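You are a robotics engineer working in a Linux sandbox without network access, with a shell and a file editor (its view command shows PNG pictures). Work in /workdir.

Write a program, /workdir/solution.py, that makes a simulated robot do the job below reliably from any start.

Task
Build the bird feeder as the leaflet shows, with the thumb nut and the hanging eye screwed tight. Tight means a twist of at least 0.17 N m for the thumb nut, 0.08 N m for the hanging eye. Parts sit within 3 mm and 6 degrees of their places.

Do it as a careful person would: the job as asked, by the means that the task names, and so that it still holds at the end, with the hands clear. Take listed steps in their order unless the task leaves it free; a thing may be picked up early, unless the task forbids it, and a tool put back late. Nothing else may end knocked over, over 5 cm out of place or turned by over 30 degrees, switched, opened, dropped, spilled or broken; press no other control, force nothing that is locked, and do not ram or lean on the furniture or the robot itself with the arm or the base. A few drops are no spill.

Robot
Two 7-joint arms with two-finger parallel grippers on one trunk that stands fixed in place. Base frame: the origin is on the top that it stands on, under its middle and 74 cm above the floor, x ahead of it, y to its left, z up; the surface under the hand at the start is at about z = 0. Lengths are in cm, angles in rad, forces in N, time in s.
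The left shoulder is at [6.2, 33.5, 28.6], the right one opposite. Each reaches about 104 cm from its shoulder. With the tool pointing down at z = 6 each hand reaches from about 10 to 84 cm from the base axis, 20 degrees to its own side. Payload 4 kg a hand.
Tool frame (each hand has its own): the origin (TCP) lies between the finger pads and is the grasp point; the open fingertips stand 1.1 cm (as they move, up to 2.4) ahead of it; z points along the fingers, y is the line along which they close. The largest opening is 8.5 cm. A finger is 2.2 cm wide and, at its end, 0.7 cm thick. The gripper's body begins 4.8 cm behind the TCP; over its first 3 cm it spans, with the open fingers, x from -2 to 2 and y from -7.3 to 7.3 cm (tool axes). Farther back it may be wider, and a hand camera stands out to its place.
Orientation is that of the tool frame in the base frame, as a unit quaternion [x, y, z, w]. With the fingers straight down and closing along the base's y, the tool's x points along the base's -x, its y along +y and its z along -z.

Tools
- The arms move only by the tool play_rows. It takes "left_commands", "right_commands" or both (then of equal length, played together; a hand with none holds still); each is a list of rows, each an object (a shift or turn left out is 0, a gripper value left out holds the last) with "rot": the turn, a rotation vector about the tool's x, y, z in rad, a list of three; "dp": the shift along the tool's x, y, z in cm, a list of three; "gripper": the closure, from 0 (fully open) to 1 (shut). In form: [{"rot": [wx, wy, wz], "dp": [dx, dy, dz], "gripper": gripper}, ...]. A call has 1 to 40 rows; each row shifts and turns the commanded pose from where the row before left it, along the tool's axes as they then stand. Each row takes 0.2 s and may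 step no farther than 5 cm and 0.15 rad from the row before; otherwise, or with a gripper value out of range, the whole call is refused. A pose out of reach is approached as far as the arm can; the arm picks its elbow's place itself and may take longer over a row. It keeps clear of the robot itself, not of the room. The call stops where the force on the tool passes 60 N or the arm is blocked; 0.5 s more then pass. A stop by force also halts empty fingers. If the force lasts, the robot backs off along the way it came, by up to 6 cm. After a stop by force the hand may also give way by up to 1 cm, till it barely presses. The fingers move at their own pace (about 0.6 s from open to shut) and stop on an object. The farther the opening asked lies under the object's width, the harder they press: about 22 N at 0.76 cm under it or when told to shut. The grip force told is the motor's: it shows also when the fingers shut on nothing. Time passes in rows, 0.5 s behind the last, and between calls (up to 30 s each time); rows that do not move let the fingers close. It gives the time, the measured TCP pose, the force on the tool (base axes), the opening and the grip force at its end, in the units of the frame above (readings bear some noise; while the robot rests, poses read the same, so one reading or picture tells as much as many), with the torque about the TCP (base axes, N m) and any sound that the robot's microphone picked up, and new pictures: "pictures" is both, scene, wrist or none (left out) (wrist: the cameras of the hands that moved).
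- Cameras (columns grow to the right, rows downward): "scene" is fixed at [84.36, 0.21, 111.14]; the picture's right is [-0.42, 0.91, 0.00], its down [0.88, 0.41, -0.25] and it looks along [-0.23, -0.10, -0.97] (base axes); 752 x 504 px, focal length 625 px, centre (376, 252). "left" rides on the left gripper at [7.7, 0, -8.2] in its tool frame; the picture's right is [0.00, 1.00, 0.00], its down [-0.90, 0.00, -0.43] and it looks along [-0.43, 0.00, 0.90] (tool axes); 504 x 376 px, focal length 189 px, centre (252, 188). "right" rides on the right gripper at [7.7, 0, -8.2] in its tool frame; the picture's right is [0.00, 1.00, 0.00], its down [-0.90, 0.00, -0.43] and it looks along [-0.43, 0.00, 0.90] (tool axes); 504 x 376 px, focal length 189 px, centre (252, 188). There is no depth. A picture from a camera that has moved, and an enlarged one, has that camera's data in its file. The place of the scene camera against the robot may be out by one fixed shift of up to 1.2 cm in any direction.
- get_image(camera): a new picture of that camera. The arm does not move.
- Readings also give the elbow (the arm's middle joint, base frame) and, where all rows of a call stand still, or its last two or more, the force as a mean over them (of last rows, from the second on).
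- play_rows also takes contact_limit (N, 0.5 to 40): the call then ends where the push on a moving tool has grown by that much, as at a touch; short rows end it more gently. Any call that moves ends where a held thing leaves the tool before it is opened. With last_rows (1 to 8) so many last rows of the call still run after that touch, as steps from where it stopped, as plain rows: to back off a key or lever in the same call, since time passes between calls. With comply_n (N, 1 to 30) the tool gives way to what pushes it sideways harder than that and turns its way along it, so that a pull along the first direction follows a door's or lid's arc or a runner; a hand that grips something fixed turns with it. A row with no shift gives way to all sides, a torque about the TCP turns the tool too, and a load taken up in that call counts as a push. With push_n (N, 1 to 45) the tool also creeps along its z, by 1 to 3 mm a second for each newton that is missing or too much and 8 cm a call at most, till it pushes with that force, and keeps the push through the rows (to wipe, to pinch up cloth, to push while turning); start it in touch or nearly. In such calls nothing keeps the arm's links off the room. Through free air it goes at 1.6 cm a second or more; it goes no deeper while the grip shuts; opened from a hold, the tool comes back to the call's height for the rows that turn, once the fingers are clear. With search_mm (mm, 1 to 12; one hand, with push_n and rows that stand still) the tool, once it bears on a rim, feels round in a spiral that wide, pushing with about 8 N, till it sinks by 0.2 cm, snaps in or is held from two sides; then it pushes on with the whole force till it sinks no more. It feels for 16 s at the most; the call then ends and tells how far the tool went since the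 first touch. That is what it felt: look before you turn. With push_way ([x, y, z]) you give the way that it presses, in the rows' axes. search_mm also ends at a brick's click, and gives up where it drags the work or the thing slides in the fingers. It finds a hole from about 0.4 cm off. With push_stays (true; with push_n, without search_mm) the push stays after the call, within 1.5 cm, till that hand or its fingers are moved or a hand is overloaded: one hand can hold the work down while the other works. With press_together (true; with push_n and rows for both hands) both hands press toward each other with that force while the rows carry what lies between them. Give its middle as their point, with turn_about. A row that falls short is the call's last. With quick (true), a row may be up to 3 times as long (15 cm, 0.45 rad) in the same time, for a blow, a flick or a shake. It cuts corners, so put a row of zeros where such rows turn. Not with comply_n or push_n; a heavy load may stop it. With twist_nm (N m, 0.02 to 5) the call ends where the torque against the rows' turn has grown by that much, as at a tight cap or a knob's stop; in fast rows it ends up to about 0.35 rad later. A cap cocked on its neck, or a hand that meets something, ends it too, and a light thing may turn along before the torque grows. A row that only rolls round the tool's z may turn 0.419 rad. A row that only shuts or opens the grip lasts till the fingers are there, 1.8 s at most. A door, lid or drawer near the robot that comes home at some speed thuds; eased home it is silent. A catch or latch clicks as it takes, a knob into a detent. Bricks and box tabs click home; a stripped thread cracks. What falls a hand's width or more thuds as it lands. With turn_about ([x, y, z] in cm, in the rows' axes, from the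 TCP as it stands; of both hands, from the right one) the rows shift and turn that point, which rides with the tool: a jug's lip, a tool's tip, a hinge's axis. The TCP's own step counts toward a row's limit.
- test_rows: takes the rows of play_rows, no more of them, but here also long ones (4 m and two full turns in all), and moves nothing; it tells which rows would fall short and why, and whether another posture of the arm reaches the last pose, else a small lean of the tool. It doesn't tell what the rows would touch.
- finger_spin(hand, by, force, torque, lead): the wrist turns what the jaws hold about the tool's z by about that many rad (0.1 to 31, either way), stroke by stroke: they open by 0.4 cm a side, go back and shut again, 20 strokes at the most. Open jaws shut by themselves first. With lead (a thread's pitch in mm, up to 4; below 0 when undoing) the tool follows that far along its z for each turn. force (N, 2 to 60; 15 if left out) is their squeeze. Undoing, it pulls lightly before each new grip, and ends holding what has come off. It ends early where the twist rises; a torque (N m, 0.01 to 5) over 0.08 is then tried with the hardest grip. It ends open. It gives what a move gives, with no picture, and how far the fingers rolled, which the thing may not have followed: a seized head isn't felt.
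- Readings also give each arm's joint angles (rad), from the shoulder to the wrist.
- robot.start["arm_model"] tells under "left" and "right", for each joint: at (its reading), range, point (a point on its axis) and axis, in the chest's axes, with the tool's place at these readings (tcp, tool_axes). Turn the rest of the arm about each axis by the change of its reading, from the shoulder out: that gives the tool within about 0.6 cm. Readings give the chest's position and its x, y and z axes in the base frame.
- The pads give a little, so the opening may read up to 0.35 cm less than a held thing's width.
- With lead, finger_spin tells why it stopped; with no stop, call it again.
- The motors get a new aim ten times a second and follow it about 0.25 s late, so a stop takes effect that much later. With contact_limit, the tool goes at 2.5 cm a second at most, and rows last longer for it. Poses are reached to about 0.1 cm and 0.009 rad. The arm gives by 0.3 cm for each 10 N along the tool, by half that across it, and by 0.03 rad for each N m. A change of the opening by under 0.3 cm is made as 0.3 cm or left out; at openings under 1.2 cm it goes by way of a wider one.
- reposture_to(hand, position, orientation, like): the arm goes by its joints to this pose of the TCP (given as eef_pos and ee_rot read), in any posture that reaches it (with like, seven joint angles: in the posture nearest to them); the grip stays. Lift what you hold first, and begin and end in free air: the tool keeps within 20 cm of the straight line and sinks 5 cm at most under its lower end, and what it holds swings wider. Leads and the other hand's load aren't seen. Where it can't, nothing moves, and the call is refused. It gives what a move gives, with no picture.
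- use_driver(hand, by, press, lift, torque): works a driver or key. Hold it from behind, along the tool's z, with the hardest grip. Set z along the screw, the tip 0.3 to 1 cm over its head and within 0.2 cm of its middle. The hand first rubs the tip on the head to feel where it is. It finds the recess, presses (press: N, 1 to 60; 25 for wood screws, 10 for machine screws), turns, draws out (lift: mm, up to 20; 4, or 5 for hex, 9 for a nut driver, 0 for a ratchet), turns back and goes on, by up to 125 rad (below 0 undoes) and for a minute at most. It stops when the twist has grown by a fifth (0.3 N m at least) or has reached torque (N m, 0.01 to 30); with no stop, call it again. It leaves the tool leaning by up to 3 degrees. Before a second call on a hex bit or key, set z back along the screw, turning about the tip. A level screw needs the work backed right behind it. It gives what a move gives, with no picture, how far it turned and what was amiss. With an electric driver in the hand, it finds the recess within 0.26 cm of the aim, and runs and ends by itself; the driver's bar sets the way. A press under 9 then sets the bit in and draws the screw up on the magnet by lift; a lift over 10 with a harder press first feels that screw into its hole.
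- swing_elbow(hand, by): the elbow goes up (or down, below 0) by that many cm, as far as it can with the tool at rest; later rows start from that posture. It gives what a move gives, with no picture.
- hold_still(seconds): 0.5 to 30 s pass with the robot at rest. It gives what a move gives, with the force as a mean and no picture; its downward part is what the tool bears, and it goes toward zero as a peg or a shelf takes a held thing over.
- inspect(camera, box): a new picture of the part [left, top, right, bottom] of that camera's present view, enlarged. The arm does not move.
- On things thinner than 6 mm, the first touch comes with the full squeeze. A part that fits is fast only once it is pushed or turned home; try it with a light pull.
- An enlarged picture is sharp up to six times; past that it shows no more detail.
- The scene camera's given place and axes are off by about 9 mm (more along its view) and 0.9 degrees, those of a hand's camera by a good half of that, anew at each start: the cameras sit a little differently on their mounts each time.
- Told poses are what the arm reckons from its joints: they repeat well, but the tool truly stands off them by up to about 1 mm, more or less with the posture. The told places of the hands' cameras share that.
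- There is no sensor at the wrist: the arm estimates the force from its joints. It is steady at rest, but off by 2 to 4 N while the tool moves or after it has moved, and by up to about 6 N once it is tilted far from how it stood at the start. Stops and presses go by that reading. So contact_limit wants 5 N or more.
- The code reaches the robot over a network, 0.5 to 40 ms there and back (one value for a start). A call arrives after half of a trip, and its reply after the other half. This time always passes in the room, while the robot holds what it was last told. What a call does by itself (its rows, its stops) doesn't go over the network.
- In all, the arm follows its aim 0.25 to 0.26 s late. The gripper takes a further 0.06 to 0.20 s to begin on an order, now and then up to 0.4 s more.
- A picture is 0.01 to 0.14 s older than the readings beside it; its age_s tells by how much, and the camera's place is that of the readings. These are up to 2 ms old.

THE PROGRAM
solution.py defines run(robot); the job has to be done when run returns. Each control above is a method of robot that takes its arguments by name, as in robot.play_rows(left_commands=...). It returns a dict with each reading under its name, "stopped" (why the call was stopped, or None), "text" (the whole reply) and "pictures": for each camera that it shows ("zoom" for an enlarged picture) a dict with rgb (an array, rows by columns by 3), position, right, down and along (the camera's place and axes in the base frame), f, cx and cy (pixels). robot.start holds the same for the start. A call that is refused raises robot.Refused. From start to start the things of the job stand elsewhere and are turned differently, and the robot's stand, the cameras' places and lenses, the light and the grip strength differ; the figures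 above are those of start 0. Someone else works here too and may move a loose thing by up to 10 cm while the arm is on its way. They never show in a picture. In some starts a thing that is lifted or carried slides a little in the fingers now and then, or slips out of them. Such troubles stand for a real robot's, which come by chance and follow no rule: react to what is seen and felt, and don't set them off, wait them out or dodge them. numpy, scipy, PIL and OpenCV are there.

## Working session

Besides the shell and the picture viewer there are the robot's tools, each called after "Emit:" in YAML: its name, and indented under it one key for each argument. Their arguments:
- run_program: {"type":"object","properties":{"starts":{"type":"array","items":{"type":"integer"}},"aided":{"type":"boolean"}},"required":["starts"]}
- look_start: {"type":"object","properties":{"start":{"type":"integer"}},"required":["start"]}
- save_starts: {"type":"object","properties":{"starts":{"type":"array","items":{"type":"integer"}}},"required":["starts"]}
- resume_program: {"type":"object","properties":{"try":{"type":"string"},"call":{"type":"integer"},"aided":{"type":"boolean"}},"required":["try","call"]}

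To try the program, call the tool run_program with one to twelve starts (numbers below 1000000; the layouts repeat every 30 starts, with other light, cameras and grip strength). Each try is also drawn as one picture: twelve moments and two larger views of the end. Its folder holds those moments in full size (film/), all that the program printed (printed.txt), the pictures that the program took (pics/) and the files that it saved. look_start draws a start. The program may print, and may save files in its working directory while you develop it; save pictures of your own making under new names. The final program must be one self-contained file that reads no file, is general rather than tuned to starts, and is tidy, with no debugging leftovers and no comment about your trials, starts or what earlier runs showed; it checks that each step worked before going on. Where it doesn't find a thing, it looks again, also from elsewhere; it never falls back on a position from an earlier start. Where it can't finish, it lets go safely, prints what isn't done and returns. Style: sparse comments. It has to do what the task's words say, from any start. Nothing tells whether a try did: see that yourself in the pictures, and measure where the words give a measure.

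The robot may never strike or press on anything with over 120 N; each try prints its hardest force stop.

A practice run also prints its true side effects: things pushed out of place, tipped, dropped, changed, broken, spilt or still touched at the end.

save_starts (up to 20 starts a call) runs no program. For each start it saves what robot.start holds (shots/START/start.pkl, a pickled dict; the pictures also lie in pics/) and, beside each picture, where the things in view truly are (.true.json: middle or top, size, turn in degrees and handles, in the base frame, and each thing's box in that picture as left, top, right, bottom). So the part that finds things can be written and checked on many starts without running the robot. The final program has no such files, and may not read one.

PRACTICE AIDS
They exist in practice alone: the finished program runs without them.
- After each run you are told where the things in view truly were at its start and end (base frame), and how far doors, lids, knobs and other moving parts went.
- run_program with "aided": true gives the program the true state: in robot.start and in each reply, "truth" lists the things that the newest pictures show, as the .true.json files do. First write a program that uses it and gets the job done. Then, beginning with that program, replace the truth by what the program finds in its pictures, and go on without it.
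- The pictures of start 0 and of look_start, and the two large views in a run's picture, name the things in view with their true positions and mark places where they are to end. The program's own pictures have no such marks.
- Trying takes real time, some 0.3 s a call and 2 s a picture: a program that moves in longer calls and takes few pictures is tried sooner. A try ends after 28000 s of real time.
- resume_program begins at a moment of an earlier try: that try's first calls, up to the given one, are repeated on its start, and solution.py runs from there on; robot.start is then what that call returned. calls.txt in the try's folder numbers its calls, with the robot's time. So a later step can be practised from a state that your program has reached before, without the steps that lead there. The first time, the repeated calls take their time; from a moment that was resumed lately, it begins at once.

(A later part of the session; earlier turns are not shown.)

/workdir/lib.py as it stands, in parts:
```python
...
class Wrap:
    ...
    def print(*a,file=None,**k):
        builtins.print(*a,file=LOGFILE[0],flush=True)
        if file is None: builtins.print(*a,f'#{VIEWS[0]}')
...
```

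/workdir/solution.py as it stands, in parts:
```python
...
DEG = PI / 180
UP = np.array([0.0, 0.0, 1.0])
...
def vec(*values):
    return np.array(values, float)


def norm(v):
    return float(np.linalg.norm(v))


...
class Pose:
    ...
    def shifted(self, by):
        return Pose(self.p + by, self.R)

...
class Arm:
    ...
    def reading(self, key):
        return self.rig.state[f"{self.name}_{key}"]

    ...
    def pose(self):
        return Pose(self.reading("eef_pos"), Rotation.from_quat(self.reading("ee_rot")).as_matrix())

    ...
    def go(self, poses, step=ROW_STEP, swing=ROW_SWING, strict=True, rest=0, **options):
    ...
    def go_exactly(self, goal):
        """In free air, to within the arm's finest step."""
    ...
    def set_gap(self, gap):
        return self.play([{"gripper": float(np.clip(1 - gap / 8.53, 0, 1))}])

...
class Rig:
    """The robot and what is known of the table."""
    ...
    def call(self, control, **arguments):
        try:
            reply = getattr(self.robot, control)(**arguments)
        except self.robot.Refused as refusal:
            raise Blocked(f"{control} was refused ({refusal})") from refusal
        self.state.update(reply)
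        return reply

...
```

View /workdir/tmp/b.jpg

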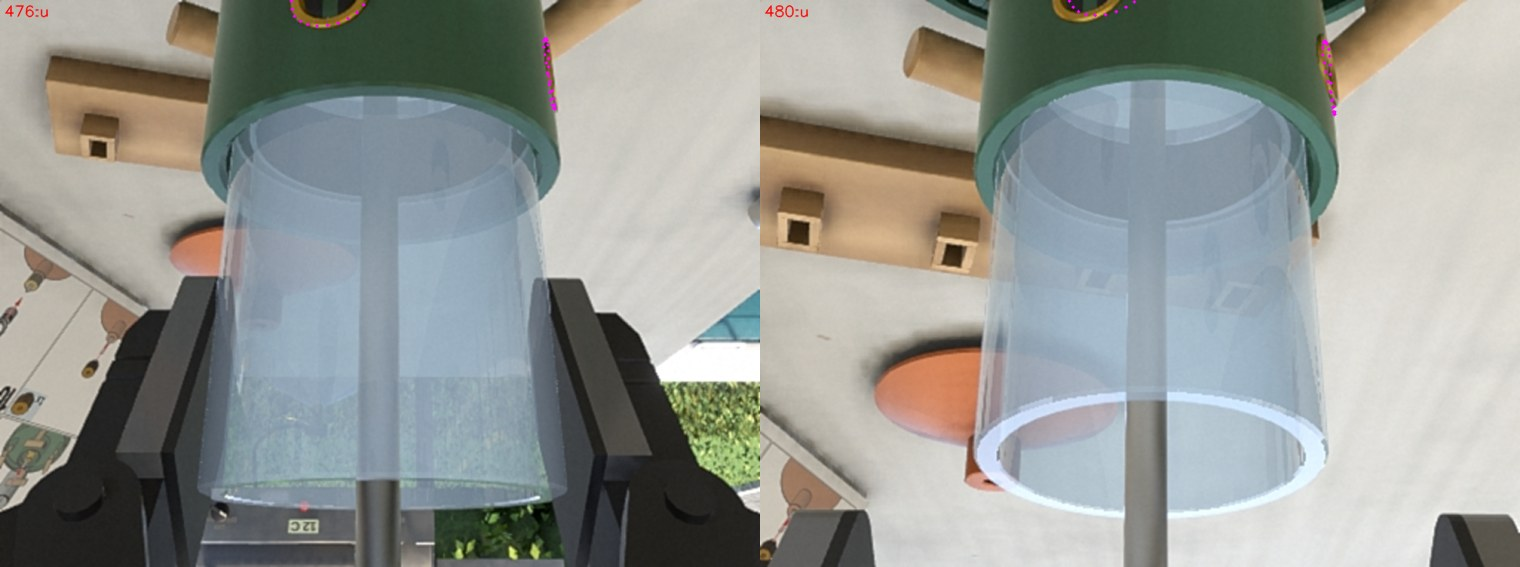

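View /workdir/tmp/a.jpg

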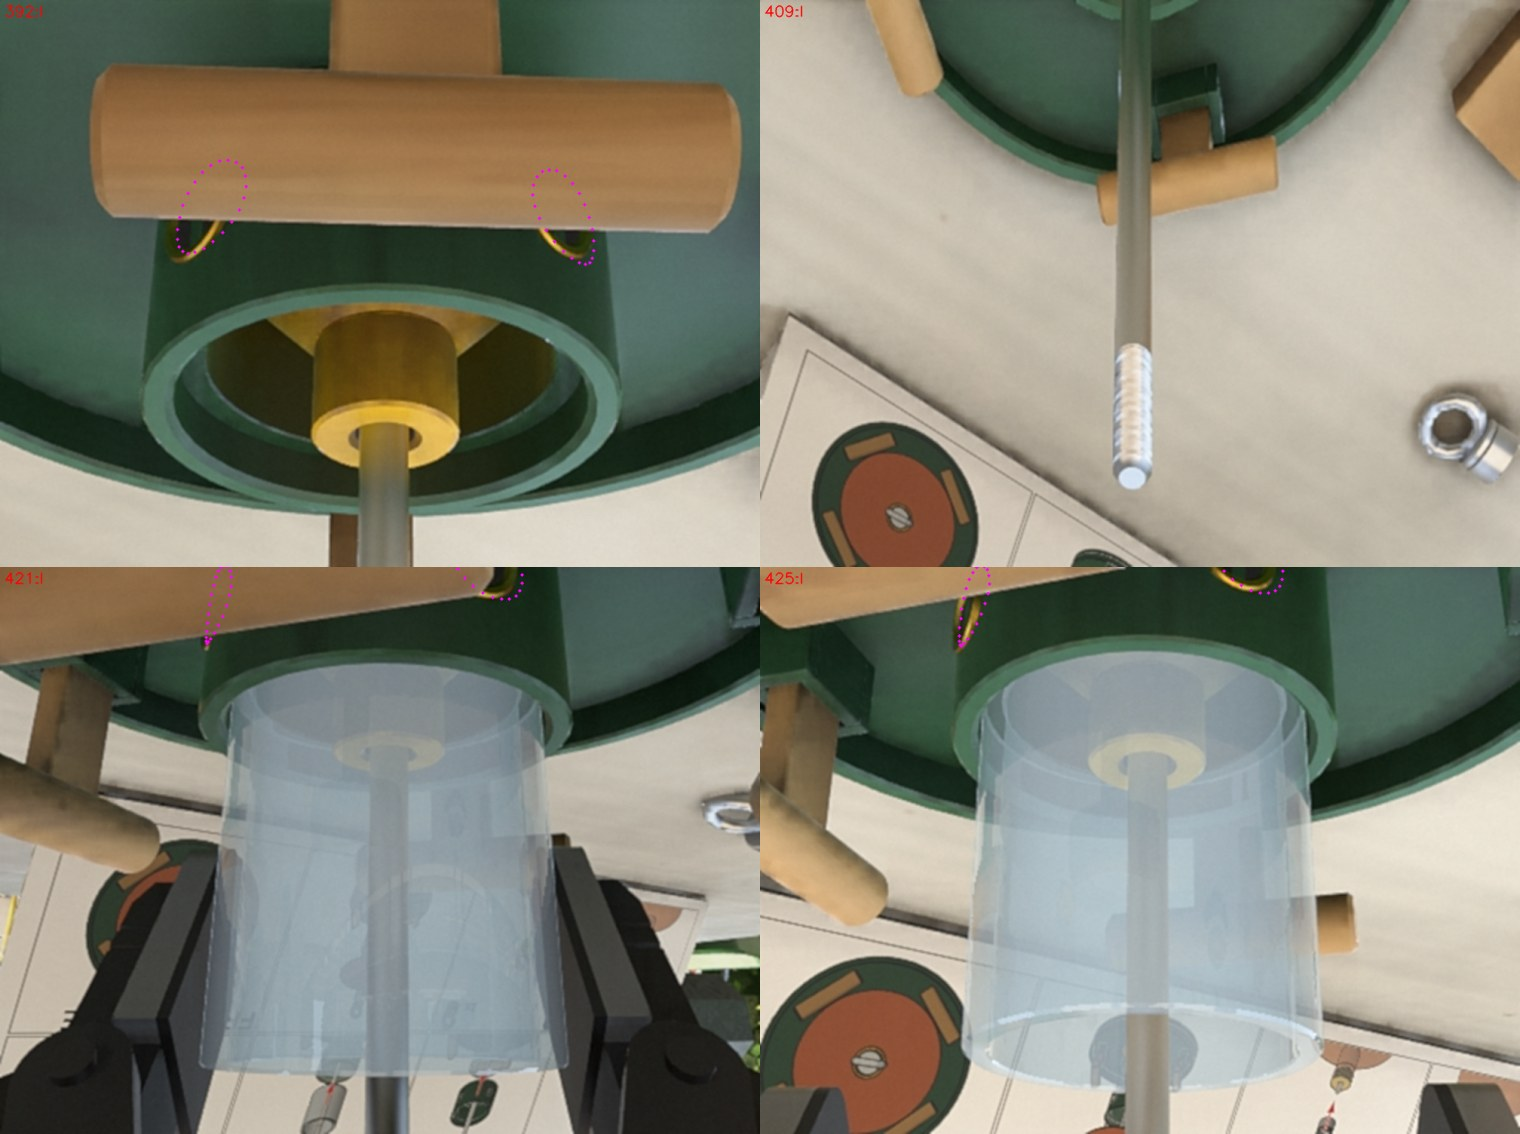

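```bash
cd /workdir && sed -n 493,640p solution.py; sed -n 1734,1775p solution.py; sed -n 1885,1936p solution.py; cat dev/t_x.py | head -40
```

```text
class Blocked(Failed):
    """The arm did not get where it was sent."""


@dataclass
class Leg:
    """A straight piece of a way: where it ends, the opening, the room to keep and what may be touched."""
    pose: Pose
    gap: float = OPEN
    room: float = 1.5
    load: np.ndarray = None
    spare: tuple = ()
    table: float = 0.4


class Arm:
    def __init__(self, rig, name):
        self.rig, self.name = rig, name
        self.chain = Chain(rig.state["arm_model"][name], np.array(rig.state["chest position"]))
        self.berths = [angle if name == "left" else -angle for angle in (1.1, 1.4, 0.8, 1.75, 0.5, 0.2)]
        self.aim, self.parked, self.barred = self.pose, None, []
        self.held, self.hold, self.grip, self.setbacks, self.vain_grips = None, None, None, 0, []
        self.camera = HandCamera(self)

    @property
    def other(self):
        return self.rig.arms["right" if self.name == "left" else "left"]

    def reading(self, key):
        return self.rig.state[f"{self.name}_{key}"]

    @property
    def pose(self):
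        return Pose(self.reading("eef_pos"), Rotation.from_quat(self.reading("ee_rot")).as_matrix())

    @property
    def q(self):
        return np.array([self.reading("joint angles")])

    @property
    def gap(self):
        return self.reading("finger_gap")

    @property
    def load(self):
        return None if self.held is None else self.hold @ SKINS[self.held.kind]

    def leg(self, pose, room):
        return Leg(pose, self.gap, room, self.load)

    def times_barred(self, tool):
        """How often the arm has failed at about that pose."""
        return sum(tool.apart(other) < 5 for other in self.barred)

    def balls(self, q):
        """Centres and radii of balls that cover the links, from the elbow to the wrist first."""
        points, _, tcp, R = self.chain.forward(q)
        shoulder, elbow, wrist, flange = (points[:, j] for j in (1, 3, 5, 6))
        centres = [elbow + t * (wrist - elbow) for t in np.linspace(0, 1, 7)] + [(wrist + flange) / 2]
        centres += [shoulder + t * (elbow - shoulder) for t in np.linspace(0.3, 0.85, 5)]
        centres += [flange, tcp - 7 * R[:, :, 2], tcp]
        return np.stack(centres, 1), vec(8, 6, 5, 5, 5, 7, 8, 6, 6, 6, 6, 6, 7, 9.5, 10, 5)

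    def obstacles(self, whole):
        """Balls to keep out of: round the column and the shoulder, or round the whole arm."""
        balls = [(vec(*self.chain.shoulder[:2], z), 5.7) for z in np.arange(0, 24, 2.5)]
        balls += [(self.chain.shoulder, 10.0), (self.chain.shoulder + 6 * UP, 9.0)]
        if whole:
            centres, radii = self.balls(self.q)
            balls += zip(centres[0], radii + 2)
        return balls

    def screen(self, whole):
        """Balls behind which the arm hides things."""
        return [(centre, 0.7 * radius + 1.2) for centre, radius in self.obstacles(whole)]

    def tool_clear(self, poses, leg):
        """Whether the hand and its load keep their room at these poses. The rod is so thin that it gets a test of its own."""
        gap = math.ceil(min(leg.gap, OPEN) * 10 - 0.3) / 10
        hand = np.vstack([pose @ hand_skin(gap) for pose in poses])
        if hand[:, 2].min() < leg.table:
            return False
        points = hand if leg.load is None else np.vstack([hand] + [pose @ leg.load for pose in poses])
        low, high = points.min(0), points.max(0)
        for thing in self.rig.things:
            room = leg.room + self.rig.caution * thing.doubt
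            if thing is self.held or thing in leg.spare:
                continue
            if norm(thing.centre - np.clip(thing.centre, low, high)) < BOUNDS[thing.kind][1] + room:
                if thing.distance(points, room + 0.01).min() < room:
                    return False
                if thing.kind == "base":
                    rod = np.vstack([pose.local(thing.pose @ ROD) for pose in poses])
                    if distance_to(hand_solids(gap)[1], rod, 0.4).min() < 0.35:
                        return False
        for centre, radius in self.other.obstacles(not self.rig.planning) + self.obstacles(False):
            room = radius + 0.5 * self.rig.planning * self.rig.caution
            if norm(centre - np.clip(centre, low, high)) < room and np.linalg.norm(points - centre, axis=1).min() < room:
                return False
        return True

    def links_clear(self, track):
        """For each track of joint angles, whether the links stay clear. One that is too near already may come no nearer."""
        centres, radii = self.balls(np.vstack([self.q, track.reshape(-1, 7)]))
        rig, points = self.rig, centres[:, :13].reshape(-1, 3)
        others, sizes = map(np.array, zip(*self.other.obstacles(not rig.planning)))
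        lowest = np.tile([20 + 3 * rig.planning] + [1.5 + rig.planning] * 12, len(centres))
        rooms = [points[:, 2] - lowest, (np.linalg.norm(points[:, None] - others, axis=2) - sizes).min(1)]
        rooms += [thing.distance(points, 14) - rig.caution * (0.3 + rig.planning + thing.doubt) for thing in rig.things]
        rooms = np.reshape(rooms, (len(rooms), -1, 13)) - radii[:13]
        good = rooms[:, 1:] > (0 if rig.planning else np.minimum(rooms[:, :1] - 0.15, 0))
        return good.all((0, 2)).reshape(len(track), -1).all(1)

    def way_clear(self, start, legs):
        for leg in legs:
            if not self.tool_clear(start.steps_to(leg.pose, max(1.0, 1.5 * leg.room), 0.15), leg):
                return False
            start = leg.pose
        return True

    def can_follow(self, q, start, legs):
        """The postures among q from which the arm can go the way, and the joints on it."""
        poses = []
        for leg in legs:
            poses += start.steps_to(leg.pose, ROW_STEP, ROW_SWING)
            start = leg.pose
        track, good = self.chain.follow(q, poses)
        if good.any():
            good[good] = self.links_clear(track[good])
        return good, track

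    def postures_for(self, legs):
        """The postures at the first leg's end from which the other legs can be gone, each with a cost."""
        q, swivels = self.chain.postures(legs[0].pose)
        if not len(q):
            return q, swivels
        good, track = self.can_follow(q, legs[0].pose, legs)
        return q[good], (np.abs(swivels) + self.strain(track))[good]

    def strain(self, track):
        """How near tracks come to a joint's end or to a stretched or twisted wrist."""
        tight = np.maximum(0, 0.35 - np.abs(track[:, :, 5]).min(1)) + np.maximum(0, 0.35 - self.chain.room(track).min(1))
        return 4 * tight + 1.5 * np.maximum(0, np.abs(track[:, :, 4]).max(1) - 1.8)

    def overhead(self, pose, height):
        """A pose at that height above the given one, drawn in to what the arm reaches."""
        p = vec(*pose.p[:2], max(height, pose.p[2]))
        line = p - self.chain.wrist * pose.R[:, 2] - self.chain.shoulder
class Grip:
    """A way to hold a thing: the tool's pose in the thing's frame. A final one can bring it into its seat."""
    tool: Pose
    width: float
    cost: float
    final: bool


def grips(height, width, depth, leans, spins=(0,), cost=0.0):
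    """Final grips that pinch a thing's axis at a height, that deep between the fingertips; leans and spins in degrees."""
    found = []
    for (rank, lean), spin in itertools.product(enumerate(leans), spins):
        R = tool_axes(spin * DEG, lean * DEG)
        found.append(Grip(Pose(height * UP - (fingertip(width) - depth) * R[:, 2], R), width, cost + 0.25 * rank, True))
    return found


GRIPS = {
    "perch": grips(4.0, 5.0, 1.2, (22, 32, 14, 42), (90,)) + grips(4.0, 1.2, 1.0, (32, 42), cost=4.0),
    "cone": grips(2.9, 1.8, 0.9, (36, 43)),
    "ring": grips(3.35, 5.9, 1.1, (36, 41), (15, 45, 75)) + grips(3.35, 5.9, 1.1, (36, 41), (0, 30, 60), cost=1.5),
    "tube": grips(3.8, 5.0, 1.3, (36, 43)),
    "roof": grips(3.8, 2.36, 1.0, (0,)) + grips(4.2, 2.36, 0.85, (15, -15), cost=0.5),
    "nut": grips(1.0, 2.5, 0.7, (0,)),
    "eye": grips(2.56, 0.56, 0.9, (0,)),
}
# Where a thing can be pinched: a point, an axis, the width, and whether it is round about that axis or flat across it.
PINCHES = {
    "perch": [((0, 0, 4), 0, 5.0, False), ((1.9, 0, 4), 0, 1.2, True), ((-1.9, 0, 4), 0, 1.2, True), ((0, 0, 1.8), 0, 1.38, False)],
    "cone": [((0, 0, 2.5), 2, 1.8, True), ((0, 0, 0.2), 2, 4.1, True)],
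    "ring": [((0, 0, 1.6), 2, 5.9, True), ((0, 2.7, 1.6), 2, 3.18, False)],
    "tube": [((0, 0, 2.9), 2, 5.0, True), ((0, 2.3, 2.7), 2, 5.47, False)],
    "roof": [((0, 0, 4.0), 2, 2.36, True)],
    "nut": [((0, 0, 1.1), 2, 2.5, True), ((0, 0, 0.55), 2, 2.5, True), ((0, 0, 0.75), 2, 1.5, False)],
    "eye": [((0, 0, 0.8), 2, 2.0, True), ((0, 0, 2.56), 0, 2.7, False), ((0, 0, 2.9), 1, 0.56, False)],
}
# A part that is let go with so much tilt, in degrees, drops flat on its foot.
TIPS = {"cone": (20, 33), "ring": (20,), "tube": (12,), "nut": (20,)}


@functools.cache
def makeshift_grips(kind, up):
def on_rod(rig, thing):
    return norm((thing.centre - rig.base.pose.p)[:2]) < 2.6


def half_turn(tool, thing):
    return [Leg(tool @ Pose(R=rot_z(roll)), 4.0, 0.2, spare=(thing,)) for roll in (PI / 2, PI, PI + 0.3)]


def in_the_dark(arm, thing, tool):
    """Whether something stands between the hand's camera and the thing on the way down."""
    eye = tool @ arm.camera.mount.p
    lines = np.vstack([np.linspace(thing.centre, eye + rise * UP, 12)[1:] for rise in (0, RISE)])
    others = [other for other in arm.rig.loose() if other is not thing and other.kind not in FIXTURES]
    return any(other.distance(lines, 0.5).min() < 0.4 for other in others)


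def ways_to_take(arm, thing, grip):
    rise = max(RISE, ROD_TOP + 4 - thing.centre[2]) if on_rod(arm.rig, thing) else RISE
    spun = thing.pose.tilt < 0.3 if grip.final else thing.level and thing.kind in ROUND
    for symmetry in symmetries(thing.kind if grip.final else "nut") if spun else [Pose()]:
        tool = thing.pose @ symmetry @ grip.tool
        cost = grip.cost + ease(arm, tool)
        cost += 2.5 * (cost < math.inf and in_the_dark(arm, thing, tool))
        for margin, room, extra in ((1.0, 0.3, 0.0), (0.5, 0.3, 1.0), (0.4, 0.05, 4.0)) if cost < math.inf else ():
            gap = min(grip.width + 2 * margin, OPEN)
            legs = [Leg(tool.shifted(rise * UP), gap, 1.0), Leg(tool, gap, room, spare=(thing,), table=0.06),
                    Leg(tool, grip.width, room / 3, spare=(thing,), table=0.06)] + half_turn(tool, thing) * thing.fitted
            yield Visit(arm, thing, legs, thing.pose, cost + extra, grip)


def visit_to_take(arm, thing, grip, enough=3):
    return best_visit(ways_to_take(arm, thing, grip), enough)


def visit_to_seat(arm, thing, hold, width, seats, enough=3):
    base, visits = arm.rig.base, []
    for seat in seats:
        for symmetry in symmetries("nut" if seat.kind == "eye" else seat.kind):
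            place = base.pose @ seat.pose @ symmetry
            tool = place @ hold.inverse()
            rise = RISE if seat.kind == "perch" else ROD_TOP + RISE - place.p[2]
            legs = [Leg(tool.shifted(rise * UP), width, 1.0, hold @ SKINS[seat.kind], (thing,)),
                    Leg(tool, width + 1.0, 0.2, spare=(thing,)),
                    Leg(tool @ Pose((0, 0, -6)), width + 1.0, 0.2, spare=(thing,))]
            if seat.kind in SCREWED:
                legs[2:] = half_turn(tool, thing)
            cost = (ease(arm, tool) + ease(arm, legs[0].pose)) / 2 + 5 * arm.times_barred(tool)
            visits.append(Visit(arm, thing, legs, place, cost, seat=seat))
    return best_visit(visits, enough)


def visits_to_lay(arm, thing, hold, grip, spot):
def run(robot):
    def stop(rig,n):
        a=rig.arms['right']
        def to(*q):
            q=vec(*q); _,_,p,R=a.chain.forward(q[None]); t0=rig.state['time']; c=time.time()
            try: r=rig.robot.r.reposture_to(hand='right',position=p[0].tolist(),orientation=Rotation.from_matrix(R[0]).as_quat().tolist(),like=q.tolist()); rig.state.update(r); print('ok',q.round(2),p[0].round(),round(r['time']-t0,1)); return True
            except robot.Refused as e: print('no',q.round(2),p[0].round(),str(e)[:12],round(time.time()-c,1))
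        q0=a.q[0]; print(q0.round(2),a.pose.p.round())
        q1=vec(0.398,0.475,0.78,1.084,0.972,0.109,-0.427)
        for f in (1,.9,.8,.7,.6,.5,.4,.3):
            if to(*(q0+f*(q1-q0))): break
        print(to(*q1))
        raise SystemExit
    dev_run(robot,'/workdir/runs/028_start0/state_003.pkl',stop)
```

```bash
cd /workdir && grep -n "def go\b\|def go(\|def set_gap\|def go_exactly\|def play" solution.py; sed -n '/    def play/,/^class Rig/p' solution.py | head -120; sed -n 362,368p solution.py; grep -n '"ring":\|"tube":' solution.py | head -8; sed -n 400,447p solution.py
```

```text
799:    def play(self, rows, **options):
812:    def go(self, poses, step=ROW_STEP, swing=ROW_SWING, strict=True, rest=0, **options):
822:    def go_exactly(self, goal):
831:    def set_gap(self, gap):
    def play(self, rows, **options):
        for k in range(0, len(rows), 40):
            reply = self.command("play_rows", **{f"{self.name}_commands": rows[k:k + 40]}, **options)
            if reply["stopped"]:
                break
        return reply

    def drop(self):
        thing, self.held = self.held, None
        thing.pose, self.aim = self.pose @ self.hold, self.pose
        self.rig.forget(thing)
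        raise Failed(f"the {thing.kind} slipped out of the fingers")

    def go(self, poses, step=ROW_STEP, swing=ROW_SWING, strict=True, rest=0, **options):
        rows, start, goal = self.rows(poses, step, swing), self.aim, poses[-1]
        stopped = self.play(rows + [{}] * rest, **options)["stopped"]
        self.aim = self.pose if stopped else goal
        if stopped and "row's line" in stopped and len(poses) == 1:
            self.aim = min(start.steps_to(goal, 0.02, 0.002), key=self.pose.apart)
        if strict and (stopped or self.pose.apart(goal) > 1.0):
            raise Blocked(f"the {self.name} arm fell short by {self.pose.apart(goal):.1f} cm ({stopped})")
        return not stopped

    def go_exactly(self, goal):
        """In free air, to within the arm's finest step."""
        for _ in range(3):
            self.go([goal], rest=2)
            off, turned = self.pose.p - goal.p, rotvec_of(self.pose.R @ goal.R.T)
            if np.abs(off).max() < 0.075 and norm(turned) < 0.009:
                break
            self.aim = Pose(goal.p + off * (np.abs(off) > 0.05), self.pose.R if norm(turned) >= 0.009 else goal.R)

    def set_gap(self, gap):
        return self.play([{"gripper": float(np.clip(1 - gap / 8.53, 0, 1))}])

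    def berth(self, angle):
        """Holds the hand high, at a bearing from the shoulder; tells whether that worked."""
        place = vec(*self.chain.shoulder[:2], HIGH + 2) + 36 * heading(angle)
        for more in (0, 0.8, -0.8):
            yaw = self.pose.yaw + angle - bearing(self.pose.p - self.chain.shoulder)
            with contextlib.suppress(Blocked):
                self.travel([self.leg(Pose(place, tool_axes(yaw + more)), 2.5)])
                return True
        return False

    def park(self):
        """Takes the arm off to its side; tells whether it moved."""
        if self.parked is not None and norm(self.pose.p - self.parked) < 3:
            return False
        if any(map(self.berth, self.berths)):
            self.parked = self.pose.p
        return True

    def uncover(self, points):
        """Goes where the arm hides the least of some points from the scene camera."""
        self.park()
        eye, shown = self.rig.scene.wide.frame.p, {}
        points = points[past_balls(points, eye, self.screen(False))]
        for angle in self.berths if len(points) else ():
            if not shown or self.berth(angle):
                shown[angle] = past_balls(points, eye, self.screen(True)).mean()
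                if shown[angle] > 0.8:
                    return
        if shown:
            self.berth(max(shown, key=shown.get))


class Rig:
def fingertip(gap):
    """How far the fingertips stand ahead of the TCP."""
    return math.sqrt(5.7 ** 2 - (gap / 2 - 0.52) ** 2) - 3.26


@functools.lru_cache(maxsize=200)
def hand_solids(gap):
414:    "ring": [Lathe([(2.55, 0), (2.95, 0), (2.95, 3.18), (2.55, 3.18), (2.55, 2.5), (2.19, 2.5), (2.19, 0.7), (2.55, 0.7)])],
415:    "tube": [cylinder(2.5, 0, 5.47, bore=2.18)],
428:COUNTS = {"base": 1, "leaflet": 1, "holder": 1, "roof": 1, "ring": 2, "perch": 4, "cone": 1, "nut": 1, "tube": 2, "eye": 1}
433:RESTS = {"base": (0,), "holder": (0,), "perch": (0, 86), "cone": (0, 115, 180), "ring": (0, 90), "tube": (0, 90),
438:TINT_OF = {"base": "green", "ring": "green", "cone": "yellow", "nut": "yellow", "perch": "wood", "holder": "wood",
439:           "roof": "orange", "tube": "blue", "eye": "steel"}
1352:    count = {"perch": 100, "eye": 100, "ring": 200, "tube": 200}.get(kind, 300)
1392:    least, most = {"base": (40, 600), "holder": (30, 400), "roof": (20, 300), "tube": (5, 200), "ring": (4, 200)}.get(kind, (1.2, 100))
def socket_walls(frame, height):
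    walls = []
    for side in (frame, frame @ Pose(R=rot_z(PI))):
        walls += [box(0.75, 1.04, -0.64, 0.64, 0, height, side), box(-0.75, 0.75, 0.35, 0.64, 0, height, side)]
    return walls


SOLIDS = {
    "base": [Lathe([(0, 0), (7.99, 0), (7.99, 1.65), (7.55, 1.65), (7.55, FLOOR), (2.5, FLOOR), (2.39, BOSS_TOP), (0, BOSS_TOP)]),
             Lathe([(0, BOSS_TOP), (0.3, BOSS_TOP), (0.3, ROD_TOP - 0.15), (0.2, ROD_TOP), (0, ROD_TOP)], painted=False)]
    + [wall for socket in SOCKETS for wall in socket_walls(socket, SOCKET_TOP - FLOOR)],
    "perch": [Lathe([(0, -2.5), (0.5, -2.5), (0.6, -2.4), (0.6, 2.4), (0.5, 2.5), (0, 2.5)], Pose((0, 0, 4.0)) @ ALONG_X),
              box(-0.69, 0.69, -0.29, 0.29, 0, 3.5)],
    "cone": [Lathe([(0.37, 0), (2.05, 0), (2.05, 0.3), (0.9, 1.5), (0.9, 2.78), (0.37, 2.78)])],
    "ring": [Lathe([(2.55, 0), (2.95, 0), (2.95, 3.18), (2.55, 3.18), (2.55, 2.5), (2.19, 2.5), (2.19, 0.7), (2.55, 0.7)])],
    "tube": [cylinder(2.5, 0, 5.47, bore=2.18)],
    "roof": [Lathe([(0.37, 0.72), (5.5, 0.72), (5.5, 0.92), (1.18, 2.65), (1.18, 4.58), (0.37, 4.58)])],
    "nut": [Lathe([(0.33, 0), (0.8, 0), (0.8, 0.5), (1.26, 0.5), (1.26, 1.5), (0.33, 1.5)])],
    "eye": [Lathe([(0.415, 0), (0.95, 0), (1, 0.05), (1, 1.39), (0.9, 1.5), (0, 1.5), (0, 0.7), (0.33, 0.7), (0.33, 0.085)]),
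            torus(1.07, 0.28, Pose((0, 0, 2.57), rot_x(PI / 2)))],
    "holder": [box(-3, 3, -9.5, 9.5, 0, 1.2)]
    + [wall for y in (-7.5, -2.5, 2.5, 7.5) for wall in socket_walls(Pose((0, y, 1.2)), 1.0)],
    "leaflet": [Prism([(-9.7, 0), (9.7, 0), (9.7, 26.5), (3.5, 26.5)], -21, 21, ALONG_X)],
    "trunk": [cylinder(5.5, 0, 11), cylinder(4.5, 0, 150, Pose((-7.5, 0, 0))), box(-70, -7.5, -1, 1, 0, 150)],
}
SKINS = {kind: np.vstack([s.skin(0.8) for s in solids]) for kind, solids in SOLIDS.items() if kind not in ("leaflet", "trunk")}
FACETS = {kind: np.vstack([s.facets() for s in solids]) for kind, solids in SOLIDS.items()}
PAINTED = {kind: np.vstack([s.facets() for s in solids if s.painted]) for kind, solids in SOLIDS.items()}
COUNTS = {"base": 1, "leaflet": 1, "holder": 1, "roof": 1, "ring": 2, "perch": 4, "cone": 1, "nut": 1, "tube": 2, "eye": 1}
FIXTURES = ("base", "leaflet", "holder")
# The holder's sockets, and the heights at which a part may stand on it.
HOLDER_SOCKETS, LEDGES = (-7.5, -2.5, 2.5, 7.5), (1.2, 2.2)
# The tilts about its x, in degrees, at which a thing can rest.
RESTS = {"base": (0,), "holder": (0,), "perch": (0, 86), "cone": (0, 115, 180), "ring": (0, 90), "tube": (0, 90),
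         "roof": (0, 140, 180), "nut": (0, 90, 180), "eye": (0, 108)}
# Colours against the table's: hue and its reach in degrees, and the least depth of colour.
TINTS = {"green": (205, 32, 0.08), "yellow": (-77, 12, 0.25), "wood": (-54, 11, 0.08), "orange": (-32, 14, 0.2),
         "blue": (139, 20, 0.035), "steel": (115, 30, 0.03)}
TINT_OF = {"base": "green", "ring": "green", "cone": "yellow", "nut": "yellow", "perch": "wood", "holder": "wood",
           "roof": "orange", "tube": "blue", "eye": "steel"}
ROUND = ("cone", "ring", "tube", "roof", "nut")
SCREWED = ("nut", "eye")
DISH = SOLIDS["base"][0].skin(2.0)
ROD = np.linspace(5 * UP, (ROD_TOP - 0.2) * UP, 12)
BOUNDS = {kind: (solids[0].centre, max(norm(s.centre - solids[0].centre) + s.radius for s in solids))
          for kind, solids in SOLIDS.items()}
```

```bash
cd /workdir && head -c 700 $(ls shots/0/pics/*scene.true.json); echo; sed -n '/    def rows/,/    def play/p' solution.py; cat dev/mk.sh; sed -n '/^class Rig/,/def of_kind/p' solution.py | head -50
```

```text
{"time_s": 0.0, "things": [{"name": "feeder base", "centre": [47.5, -17.2, 11.3], "size": [16.0, 16.0, 22.5], "yaw": -43.0, "tilt": 0, "foot_top_z": [0.0, 22.5], "box": [334, 124, 419, 216]}, {"name": "perch", "centre": [85.2, -30.1, 2.3], "size": [5.0, 1.2, 4.6], "yaw": -78.0, "tilt": 0, "foot_top_z": [0.0, 4.6], "box": [205, 321, 235, 333]}, {"name": "perch", "centre": [68.1, 5.2, 2.3], "size": [5.0, 1.2, 4.6], "yaw": -7.0, "tilt": 0, "foot_top_z": [0.0, 4.6], "box": [435, 306, 455, 334]}, {"name": "perch", "centre": [67.9, -30.4, 2.3], "size": [5.0, 1.2, 4.6], "yaw": 50.0, "tilt": 0, "foot_top_z": [0.0, 4.6], "box": [254, 225, 271, 252]}, {"name": "perch", "centre": [73.5, -0.9, 2.3], "si
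    def rows(self, poses, step=ROW_STEP, swing=ROW_SWING):
        """Rows go on from the commanded pose, which is kept in aim."""
        if self.aim.apart(self.pose, 25) > 0.6:
            self.aim = self.pose
        rows, last = [], self.aim
        for goal in poses:
            if rows and last.apart(goal) < 1e-3:
                continue
            for pose in last.steps_to(goal, step, swing):
                rows.append({"dp": last.local(pose.p).tolist(), "rot": rotvec_of(last.R.T @ pose.R).tolist()})
                last = pose
        return rows

    def accepts(self, legs):
        """Whether the robot itself sees no trouble on a way."""
        rows = self.rows([leg.pose for leg in legs], 30, 0.6)
        try:
            return "fall short" not in self.rig.robot.test_rows(**{f"{self.name}_commands": rows})["text"]
        except self.rig.robot.Refused:
            return True

    def command(self, control, **arguments):
        reply = self.rig.call(control, **arguments)
        if self.held and (self.gap < min(0.25, self.grip.width - 0.4) or "left the tool" in (reply["stopped"] or "")):
            self.drop()
        return reply

    def play(self, rows, **options):
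#!/bin/bash
cd /workdir; cat dev/[a-r]_*.py > lib.py; cat lib.py "$@" > solution.py; cat dev/x1.py dev/x2.py >> lib.py; python3 -c "import solution"
class Rig:
    """The robot and what is known of the table."""

    def __init__(self, robot):
        self.robot, self.state = robot, dict(robot.start)
        self.things = [Thing("trunk", Pose())]
        self.ground, self.riders, self.refuted, self.sidings, self.lost, self.hidden = [], [], [], [], {}, set()
        self.ready, self.planning, self.caution, self.active, self.random = False, False, 1.0, None, np.random.default_rng(0)
        self.arms = {name: Arm(self, name) for name in HANDS}
        self.scene = SceneCamera(self)

    def call(self, control, **arguments):
        try:
            reply = getattr(self.robot, control)(**arguments)
        except self.robot.Refused as refusal:
            raise Blocked(f"{control} was refused ({refusal})") from refusal
        self.state.update(reply)
        return reply

    @contextlib.contextmanager
    def supposing(self, thing=None, pose=None):
        """Plans as if the idle arm were parked, and a thing stood at a pose."""
        planning, real = self.planning, thing and (thing.pose, thing.doubt)
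        self.planning = True
        if thing:
            thing.pose, thing.doubt = pose, 0.0
        try:
            yield
        finally:
            self.planning = planning
            if thing:
                thing.pose, thing.doubt = real

    def of_kind(self, kind):
```

```bash
cd /workdir && cat > dev/t_rel.py <<'E'


class Bare(Arm):
    def __init__(self, robot, name):
        self.rig = Rig.__new__(Rig); self.rig.robot, self.rig.state = robot, dict(robot.start)
        self.name, self.held = name, None
        self.rig.call('hold_still', seconds=0.5)
        self.aim = self.pose

    def truth(self):
        r = self.rig.call('get_image', camera=self.name); T = r['truth']; T = T['things'] if isinstance(T, dict) else T
        return {t['name'].split()[-1] + str(round(t['centre'][2])): t for t in T if t['name'] in ('port ring', 'seed tube') and norm(vec(*t['centre'][:2]) - self.pose.p[:2]) < 8}

    def tell(self, word):
        print(word, self.pose.p.round(2), 'gap', round(self.gap, 2), 'F', np.round(self.reading('force'), 1), 'M', np.round(self.reading('moment'), 2),
              {k: (t['yaw'], t['tilt']) for k, t in sorted(self.truth().items())})
E
cat > tmp/e1.py <<'E'


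def run(robot):
    a = Bare(robot, 'right'); a.tell('held'); print(a.pose.R.round(2).T)
    a.set_gap(a.gap + 0.3); a.tell('eased')
    a.set_gap(6.0); a.tell('open')
    a.go([a.pose @ Pose((0, 0, -6))], step=2); a.tell('back')
E
cat tmp/final_050.py dev/t_rel.py tmp/e1.py > solution.py
```

```text
(no output)
```

Emit:
resume_program:
  try: "050_start547"
  call: 442
  aided: true

```text
start 547: the program ran to its end; ended at 512 s after 8 calls; force stops 0; side effects: none; picture: runs/051_start547/film.png
truly, at the start (base frame, cm): feeder base middle [45.0, -9.9, 11.3], turned 59.0 degrees; perch middle [70.4, -29.6, 2.3], turned 70.0 degrees; perch middle [63.6, -0.2, 2.3], turned -57.0 degrees; perch middle [62.9, -28.6, 0.5], turned 18.0 degrees; perch middle [79.7, -25.0, 2.3], turned 148.0 degrees; seed cone middle [62.1, -6.5, 1.4], turned 165.0 degrees; port ring middle [55.7, 5.7, 1.6], turned 127.0 degrees; seed tube middle [23.0, 3.4, 2.8], turned 166.0 degrees; port ring middle [42.1, 16.5, 1.6], turned 41.0 degrees; seed tube middle [33.5, 25.4, 2.8], turned 10.0 degrees; feeder roof middle [62.8, -37.9, 2.3], turned -26.0 degrees; thumb nut middle [28.0, -4.8, 0.8], turned -105.0 degrees; hanging eye middle [75.6, -12.3, 0.8], turned -163.0 degrees; perch holder middle [54.6, -25.5, 1.1], turned 118.0 degrees; leaflet middle [43.8, -50.3, 13.3], turned 145.0 degrees
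truly, at the end (base frame, cm): feeder base middle [45.0, -9.9, 11.3], turned 59.0 degrees; perch middle [43.4, -3.9, 3.1], turned 15.0 degrees; perch middle [39.0, -11.5, 3.1], turned -76.0 degrees; perch middle [51.0, -8.4, 3.1], turned -78.0 degrees; perch middle [46.5, -15.9, 3.1], turned -166.0 degrees; seed cone middle [44.9, -9.9, 2.9], turned -171.0 degrees; port ring middle [45.0, -10.0, 2.4], turned -121.0 degrees; seed tube middle [45.0, -9.8, 13.4], turned 150.0 degrees; port ring middle [45.1, -9.8, 9.7], turned -116.0 degrees; seed tube middle [45.1, -9.9, 6.1], turned -1.0 degrees; feeder roof middle [62.8, -37.9, 2.3], turned -26.0 degrees; hanging eye middle [75.6, -12.3, 0.8], turned -163.0 degrees; perch holder middle [54.6, -25.5, 1.1], turned 118.0 degrees; leaflet middle [43.8, -50.3, 13.3], turned 145.0 degrees
held [44.69 -9.58 15.1 ] gap 4.84 F [ 0.1 -2.1  1.5] M [ 0.27 -0.16  0.27] {'ring10': (-116.0, 0), 'ring2': (-121.0, 0), 'tube13': (150.0, 0), 'tube6': (-1.0, 0)}
[[-0.56  0.59 -0.58]
 [ 0.72  0.69 -0.  ]
 [ 0.4  -0.42 -0.81]]
eased [44.63 -9.57 15.03] gap 5.13 F [ 0.4 -1.8 -0.7] M [ 0.29 -0.1   0.07] {'ring10': (-116.0, 0), 'ring2': (-121.0, 0), 'tube13': (150.0, 0), 'tube6': (-1.0, 0)}
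open [44.63 -9.57 15.04] gap 6.03 F [ 0.4 -1.8 -0.8] M [ 0.29 -0.08  0.07] {'ring10': (-116.0, 0), 'ring2': (-121.0, 0), 'tube13': (150.0, 0), 'tube6': (-1.0, 0)}
back [42.13 -7.   19.82] gap 6.03 F [ 1.2 -1.7 -0.4] M [ 0.41 -0.01  0.01] {'ring10': (-116.0, 0), 'ring2': (-121.0, 0), 'tube13': (150.0, 0), 'tube6': (-1.0, 0)}
```

```bash
cd /workdir && cat > tmp/e1.py <<'E'


def run(robot):
    a = Bare(robot, 'right'); a.tell('held'); print(round(a.pose.yaw / DEG, 2))
    while a.aim.p[2] > 15.1:
        a.go([a.aim.shifted(-0.15 * UP)], step=0.2, strict=False); a.tell(f'{a.aim.p.round(2)} {a.pose.yaw / DEG:.2f}')
E
cat tmp/final_050.py dev/t_rel.py tmp/e1.py > solution.py
```

```text
(no output)
```

Emit:
resume_program:
  try: "050_start547"
  call: 440
  aided: true

```text
start 547: the program ran to its end; ended at 514 s after 20 calls; force stops 0; side effects: feeder tube0 is still touched; picture: runs/052_start547/film.png
truly, at the start (base frame, cm): feeder base middle [45.0, -9.9, 11.3], turned 59.0 degrees; perch middle [70.4, -29.6, 2.3], turned 70.0 degrees; perch middle [63.6, -0.2, 2.3], turned -57.0 degrees; perch middle [62.9, -28.6, 0.5], turned 18.0 degrees; perch middle [79.7, -25.0, 2.3], turned 148.0 degrees; seed cone middle [62.1, -6.5, 1.4], turned 165.0 degrees; port ring middle [55.7, 5.7, 1.6], turned 127.0 degrees; seed tube middle [23.0, 3.4, 2.8], turned 166.0 degrees; port ring middle [42.1, 16.5, 1.6], turned 41.0 degrees; seed tube middle [33.5, 25.4, 2.8], turned 10.0 degrees; feeder roof middle [62.8, -37.9, 2.3], turned -26.0 degrees; thumb nut middle [28.0, -4.8, 0.8], turned -105.0 degrees; hanging eye middle [75.6, -12.3, 0.8], turned -163.0 degrees; perch holder middle [54.6, -25.5, 1.1], turned 118.0 degrees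; leaflet middle [43.8, -50.3, 13.3], turned 145.0 degrees
truly, at the end (base frame, cm): feeder base middle [45.0, -9.9, 11.3], turned 59.0 degrees; perch middle [43.4, -3.9, 3.1], turned 15.0 degrees; perch middle [39.0, -11.5, 3.1], turned -76.0 degrees; perch middle [51.0, -8.4, 3.1], turned -78.0 degrees; perch middle [46.5, -15.9, 3.1], turned -166.0 degrees; seed cone middle [44.9, -9.9, 2.9], turned -171.0 degrees; port ring middle [45.0, -10.0, 2.4], turned -121.0 degrees; seed tube middle [44.9, -9.8, 13.4], turned 150.0 degrees; port ring middle [45.0, -9.9, 9.7], turned -121.0 degrees; seed tube middle [45.0, -10.0, 6.1], turned -5.0 degrees; feeder roof middle [62.8, -37.9, 2.3], turned -26.0 degrees; thumb nut middle [28.0, -4.8, 0.8], turned -105.0 degrees; hanging eye middle [75.6, -12.3, 0.8], turned -163.0 degrees; perch holder middle [54.6, -25.5, 1.1], turned 118.0 degrees; leaflet middle [43.8, -50.3, 13.3], turned 145.0 degrees
held [44.63 -9.52 16.4 ] gap 4.84 F [ 0.4 -1.7 -1.5] M [ 0.24 -0.13  0.12] {'ring10': (-121.0, 0), 'ring2': (-121.0, 0), 'tube15': (150.0, 0), 'tube6': (-5.0, 0)}
133.85
[44.63 -9.52 16.25] 133.85 [44.65 -9.53 16.27] gap 4.84 F [ 0.  -1.8 -1.6] M [ 0.2  -0.15  0.13] {'ring10': (-121.0, 0), 'ring2': (-121.0, 0), 'tube14': (150.0, 0), 'tube6': (-5.0, 0)}
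[44.63 -9.52 16.1 ] 133.85 [44.65 -9.54 16.17] gap 4.84 F [ 0.1 -1.1 -1.1] M [ 0.22 -0.14  0.12] {'ring10': (-121.0, 0), 'ring2': (-121.0, 0), 'tube14': (150.0, 0), 'tube6': (-5.0, 0)}
[44.63 -9.52 15.95] 133.85 [44.66 -9.52 15.94] gap 4.84 F [ 0.  -1.7 -0.3] M [ 0.39 -0.01  0.06] {'ring10': (-121.0, 0), 'ring2': (-121.0, 0), 'tube14': (150.0, 0), 'tube6': (-5.0, 0)}
[44.63 -9.52 15.8 ] 134.02 [44.65 -9.53 15.8 ] gap 4.84 F [-0.5 -2.3 -0.2] M [ 0.45 -0.09  0.21] {'ring10': (-121.0, 0), 'ring2': (-121.0, 0), 'tube14': (150.0, 0), 'tube6': (-5.0, 0)}
[44.63 -9.52 15.65] 134.02 [44.65 -9.55 15.69] gap 4.84 F [ 0.2 -2.6 -0.1] M [ 0.44 -0.04  0.15] {'ring10': (-121.0, 0), 'ring2': (-121.0, 0), 'tube14': (150.0, 0), 'tube6': (-5.0, 0)}
[44.63 -9.52 15.5 ] 133.85 [44.67 -9.54 15.54] gap 4.84 F [ 0.5 -2.3  0. ] M [0.41 0.03 0.2 ] {'ring10': (-121.0, 0), 'ring2': (-121.0, 0), 'tube14': (150.0, 0), 'tube6': (-5.0, 0)}
[44.63 -9.52 15.35] 133.85 [44.67 -9.56 15.4 ] gap 4.84 F [ 1.2 -1.9 -0.2] M [0.39 0.05 0.13] {'ring10': (-121.0, 0), 'ring2': (-121.0, 0), 'tube14': (150.0, 0), 'tube6': (-5.0, 0)}
[44.63 -9.52 15.2 ] 133.85 [44.67 -9.56 15.17] gap 4.84 F [ 1.  -1.9  0. ] M [0.32 0.02 0.17] {'ring10': (-121.0, 0), 'ring2': (-121.0, 0), 'tube13': (150.0, 0), 'tube6': (-5.0, 0)}
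[44.63 -9.52 15.05] 133.89 [44.66 -9.56 15.16] gap 4.84 F [ 0.9 -2.   2.1] M [0.27 0.   0.17] {'ring10': (-121.0, 0), 'ring2': (-121.0, 0), 'tube13': (150.0, 0), 'tube6': (-5.0, 0)}
```

```bash
cd /workdir && cat > tmp/e1.py <<'E'


def run(robot):
    a = Bare(robot, 'right'); top = a.pose
    yaws = lambda: (lambda T: vec(T['ring10']['yaw'], T['tube6']['yaw'] if 'tube6' in T else 0, T['ring2']['yaw'] if 'ring2' in T else 0))(a.truth())
    offs = [(0, 0), (0, 0), (.06, 0), (-.06, 0), (0, .06), (0, -.06), (.12, -.12), (.12, 0), (0, -.12), (.06, -.06)]
    last = yaws()
    for name, step, deep in (('orig', .2, 1.35), ('slow', .07, 1.35), ('short', .2, 1.1), ('deep', .2, 1.6)):
        out = []
        for o in offs:
            if out or name != 'orig':
                a.go([Pose(vec(*a.aim.p[:2], top.p[2]), top.R)], step=0.1)
                a.go_exactly(top.shifted(vec(*o, 0)))
            y0 = yaws()
            free = a.go([top.shifted(vec(*o, -deep))], step=step, strict=False, contact_limit=7)
            y1 = yaws()
            out.append(f"{o} up{(y0 - last)[0]:.0f} dn{(y1 - y0).astype(int).tolist()} z{a.pose.p[2]:.2f}{'' if free else 'S'}".replace(', ', ',')); last = y1
        print(name, ' | '.join(out))
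E
cat tmp/final_050.py dev/t_rel.py tmp/e1.py > solution.py
```

```text
(no output)
```

Emit:
resume_program:
  try: "050_start547"
  call: 440
  aided: true

```text
start 547: the program ran to its end; ended at 814 s after 229 calls; force stops 0; side effects: feeder tube0 is still touched; picture: runs/053_start547/film.png
truly, at the start (base frame, cm): feeder base middle [45.0, -9.9, 11.3], turned 59.0 degrees; perch middle [70.4, -29.6, 2.3], turned 70.0 degrees; perch middle [63.6, -0.2, 2.3], turned -57.0 degrees; perch middle [62.9, -28.6, 0.5], turned 18.0 degrees; perch middle [79.7, -25.0, 2.3], turned 148.0 degrees; seed cone middle [62.1, -6.5, 1.4], turned 165.0 degrees; port ring middle [55.7, 5.7, 1.6], turned 127.0 degrees; seed tube middle [23.0, 3.4, 2.8], turned 166.0 degrees; port ring middle [42.1, 16.5, 1.6], turned 41.0 degrees; seed tube middle [33.5, 25.4, 2.8], turned 10.0 degrees; feeder roof middle [62.8, -37.9, 2.3], turned -26.0 degrees; thumb nut middle [28.0, -4.8, 0.8], turned -105.0 degrees; hanging eye middle [75.6, -12.3, 0.8], turned -163.0 degrees; perch holder middle [54.6, -25.5, 1.1], turned 118.0 degrees; leaflet middle [43.8, -50.3, 13.3], turned 145.0 degrees
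truly, at the end (base frame, cm): feeder base middle [45.0, -9.9, 11.3], turned 59.0 degrees; perch middle [43.4, -3.9, 3.1], turned 15.0 degrees; perch middle [39.0, -11.5, 3.1], turned -76.0 degrees; perch middle [51.0, -8.4, 3.1], turned -78.0 degrees; perch middle [46.5, -15.9, 3.1], turned -166.0 degrees; seed cone middle [44.9, -9.9, 2.9], turned -171.0 degrees; port ring middle [45.0, -9.9, 2.4], turned -121.0 degrees; seed tube middle [44.9, -9.9, 13.4], turned 150.0 degrees; port ring middle [45.0, -9.8, 9.7], turned -120.0 degrees; seed tube middle [45.0, -9.9, 6.1], turned -1.0 degrees; feeder roof middle [62.8, -37.9, 2.3], turned -26.0 degrees; thumb nut middle [28.0, -4.8, 0.8], turned -105.0 degrees; hanging eye middle [75.6, -12.3, 0.8], turned -163.0 degrees; perch holder middle [54.6, -25.5, 1.1], turned 118.0 degrees; leaflet middle [43.8, -50.3, 13.3], turned 145.0 degrees
orig (0,0) up0 dn[0,0,0] z15.15 | (0,0) up0 dn[0,0,0] z15.17 | (0.06,0) up0 dn[0,0,0] z15.12 | (-0.06,0) up0 dn[0,0,0] z15.14 | (0,0.06) up0 dn[0,0,0] z15.16 | (0,-0.06) up0 dn[0,0,0] z15.14 | (0.12,-0.12) up0 dn[0,0,0] z15.13 | (0.12,0) up0 dn[0,0,0] z15.10 | (0,-0.12) up1 dn[0,0,0] z15.13 | (0.06,-0.06) up0 dn[0,0,0] z15.14
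slow (0,0) up0 dn[0,0,0] z15.15 | (0,0) up0 dn[0,0,0] z15.20 | (0.06,0) up0 dn[0,0,0] z15.17 | (-0.06,0) up0 dn[0,0,0] z15.14 | (0,0.06) up0 dn[0,0,0] z15.14 | (0,-0.06) up0 dn[0,0,0] z15.14 | (0.12,-0.12) up0 dn[0,0,0] z15.13 | (0.12,0) up0 dn[0,0,0] z15.14 | (0,-0.12) up0 dn[0,0,0] z15.15 | (0.06,-0.06) up0 dn[0,0,0] z15.18
short (0,0) up0 dn[0,0,0] z15.22 | (0,0) up0 dn[0,0,0] z15.18 | (0.06,0) up0 dn[0,0,0] z15.30 | (-0.06,0) up0 dn[0,0,0] z15.31 | (0,0.06) up0 dn[0,0,0] z15.22 | (0,-0.06) up0 dn[0,0,0] z15.26 | (0.12,-0.12) up0 dn[0,0,0] z15.21 | (0.12,0) up0 dn[0,1,0] z15.36 | (0,-0.12) up-1 dn[1,0,0] z15.32 | (0.06,-0.06) up0 dn[0,-1,0] z15.27
deep (0,0) up0 dn[0,0,0] z15.12S | (0,0) up0 dn[0,0,0] z15.14S | (0.06,0) up0 dn[0,0,0] z15.15S | (-0.06,0) up0 dn[0,0,0] z15.14S | (0,0.06) up0 dn[0,0,0] z15.12S | (0,-0.06) up0 dn[0,0,0] z15.15S | (0.12,-0.12) up0 dn[0,0,0] z15.15S | (0.12,0) up0 dn[0,0,0] z15.13S | (0,-0.12) up0 dn[0,0,0] z15.09S | (0.06,-0.06) up0 dn[0,0,0] z15.15S
```

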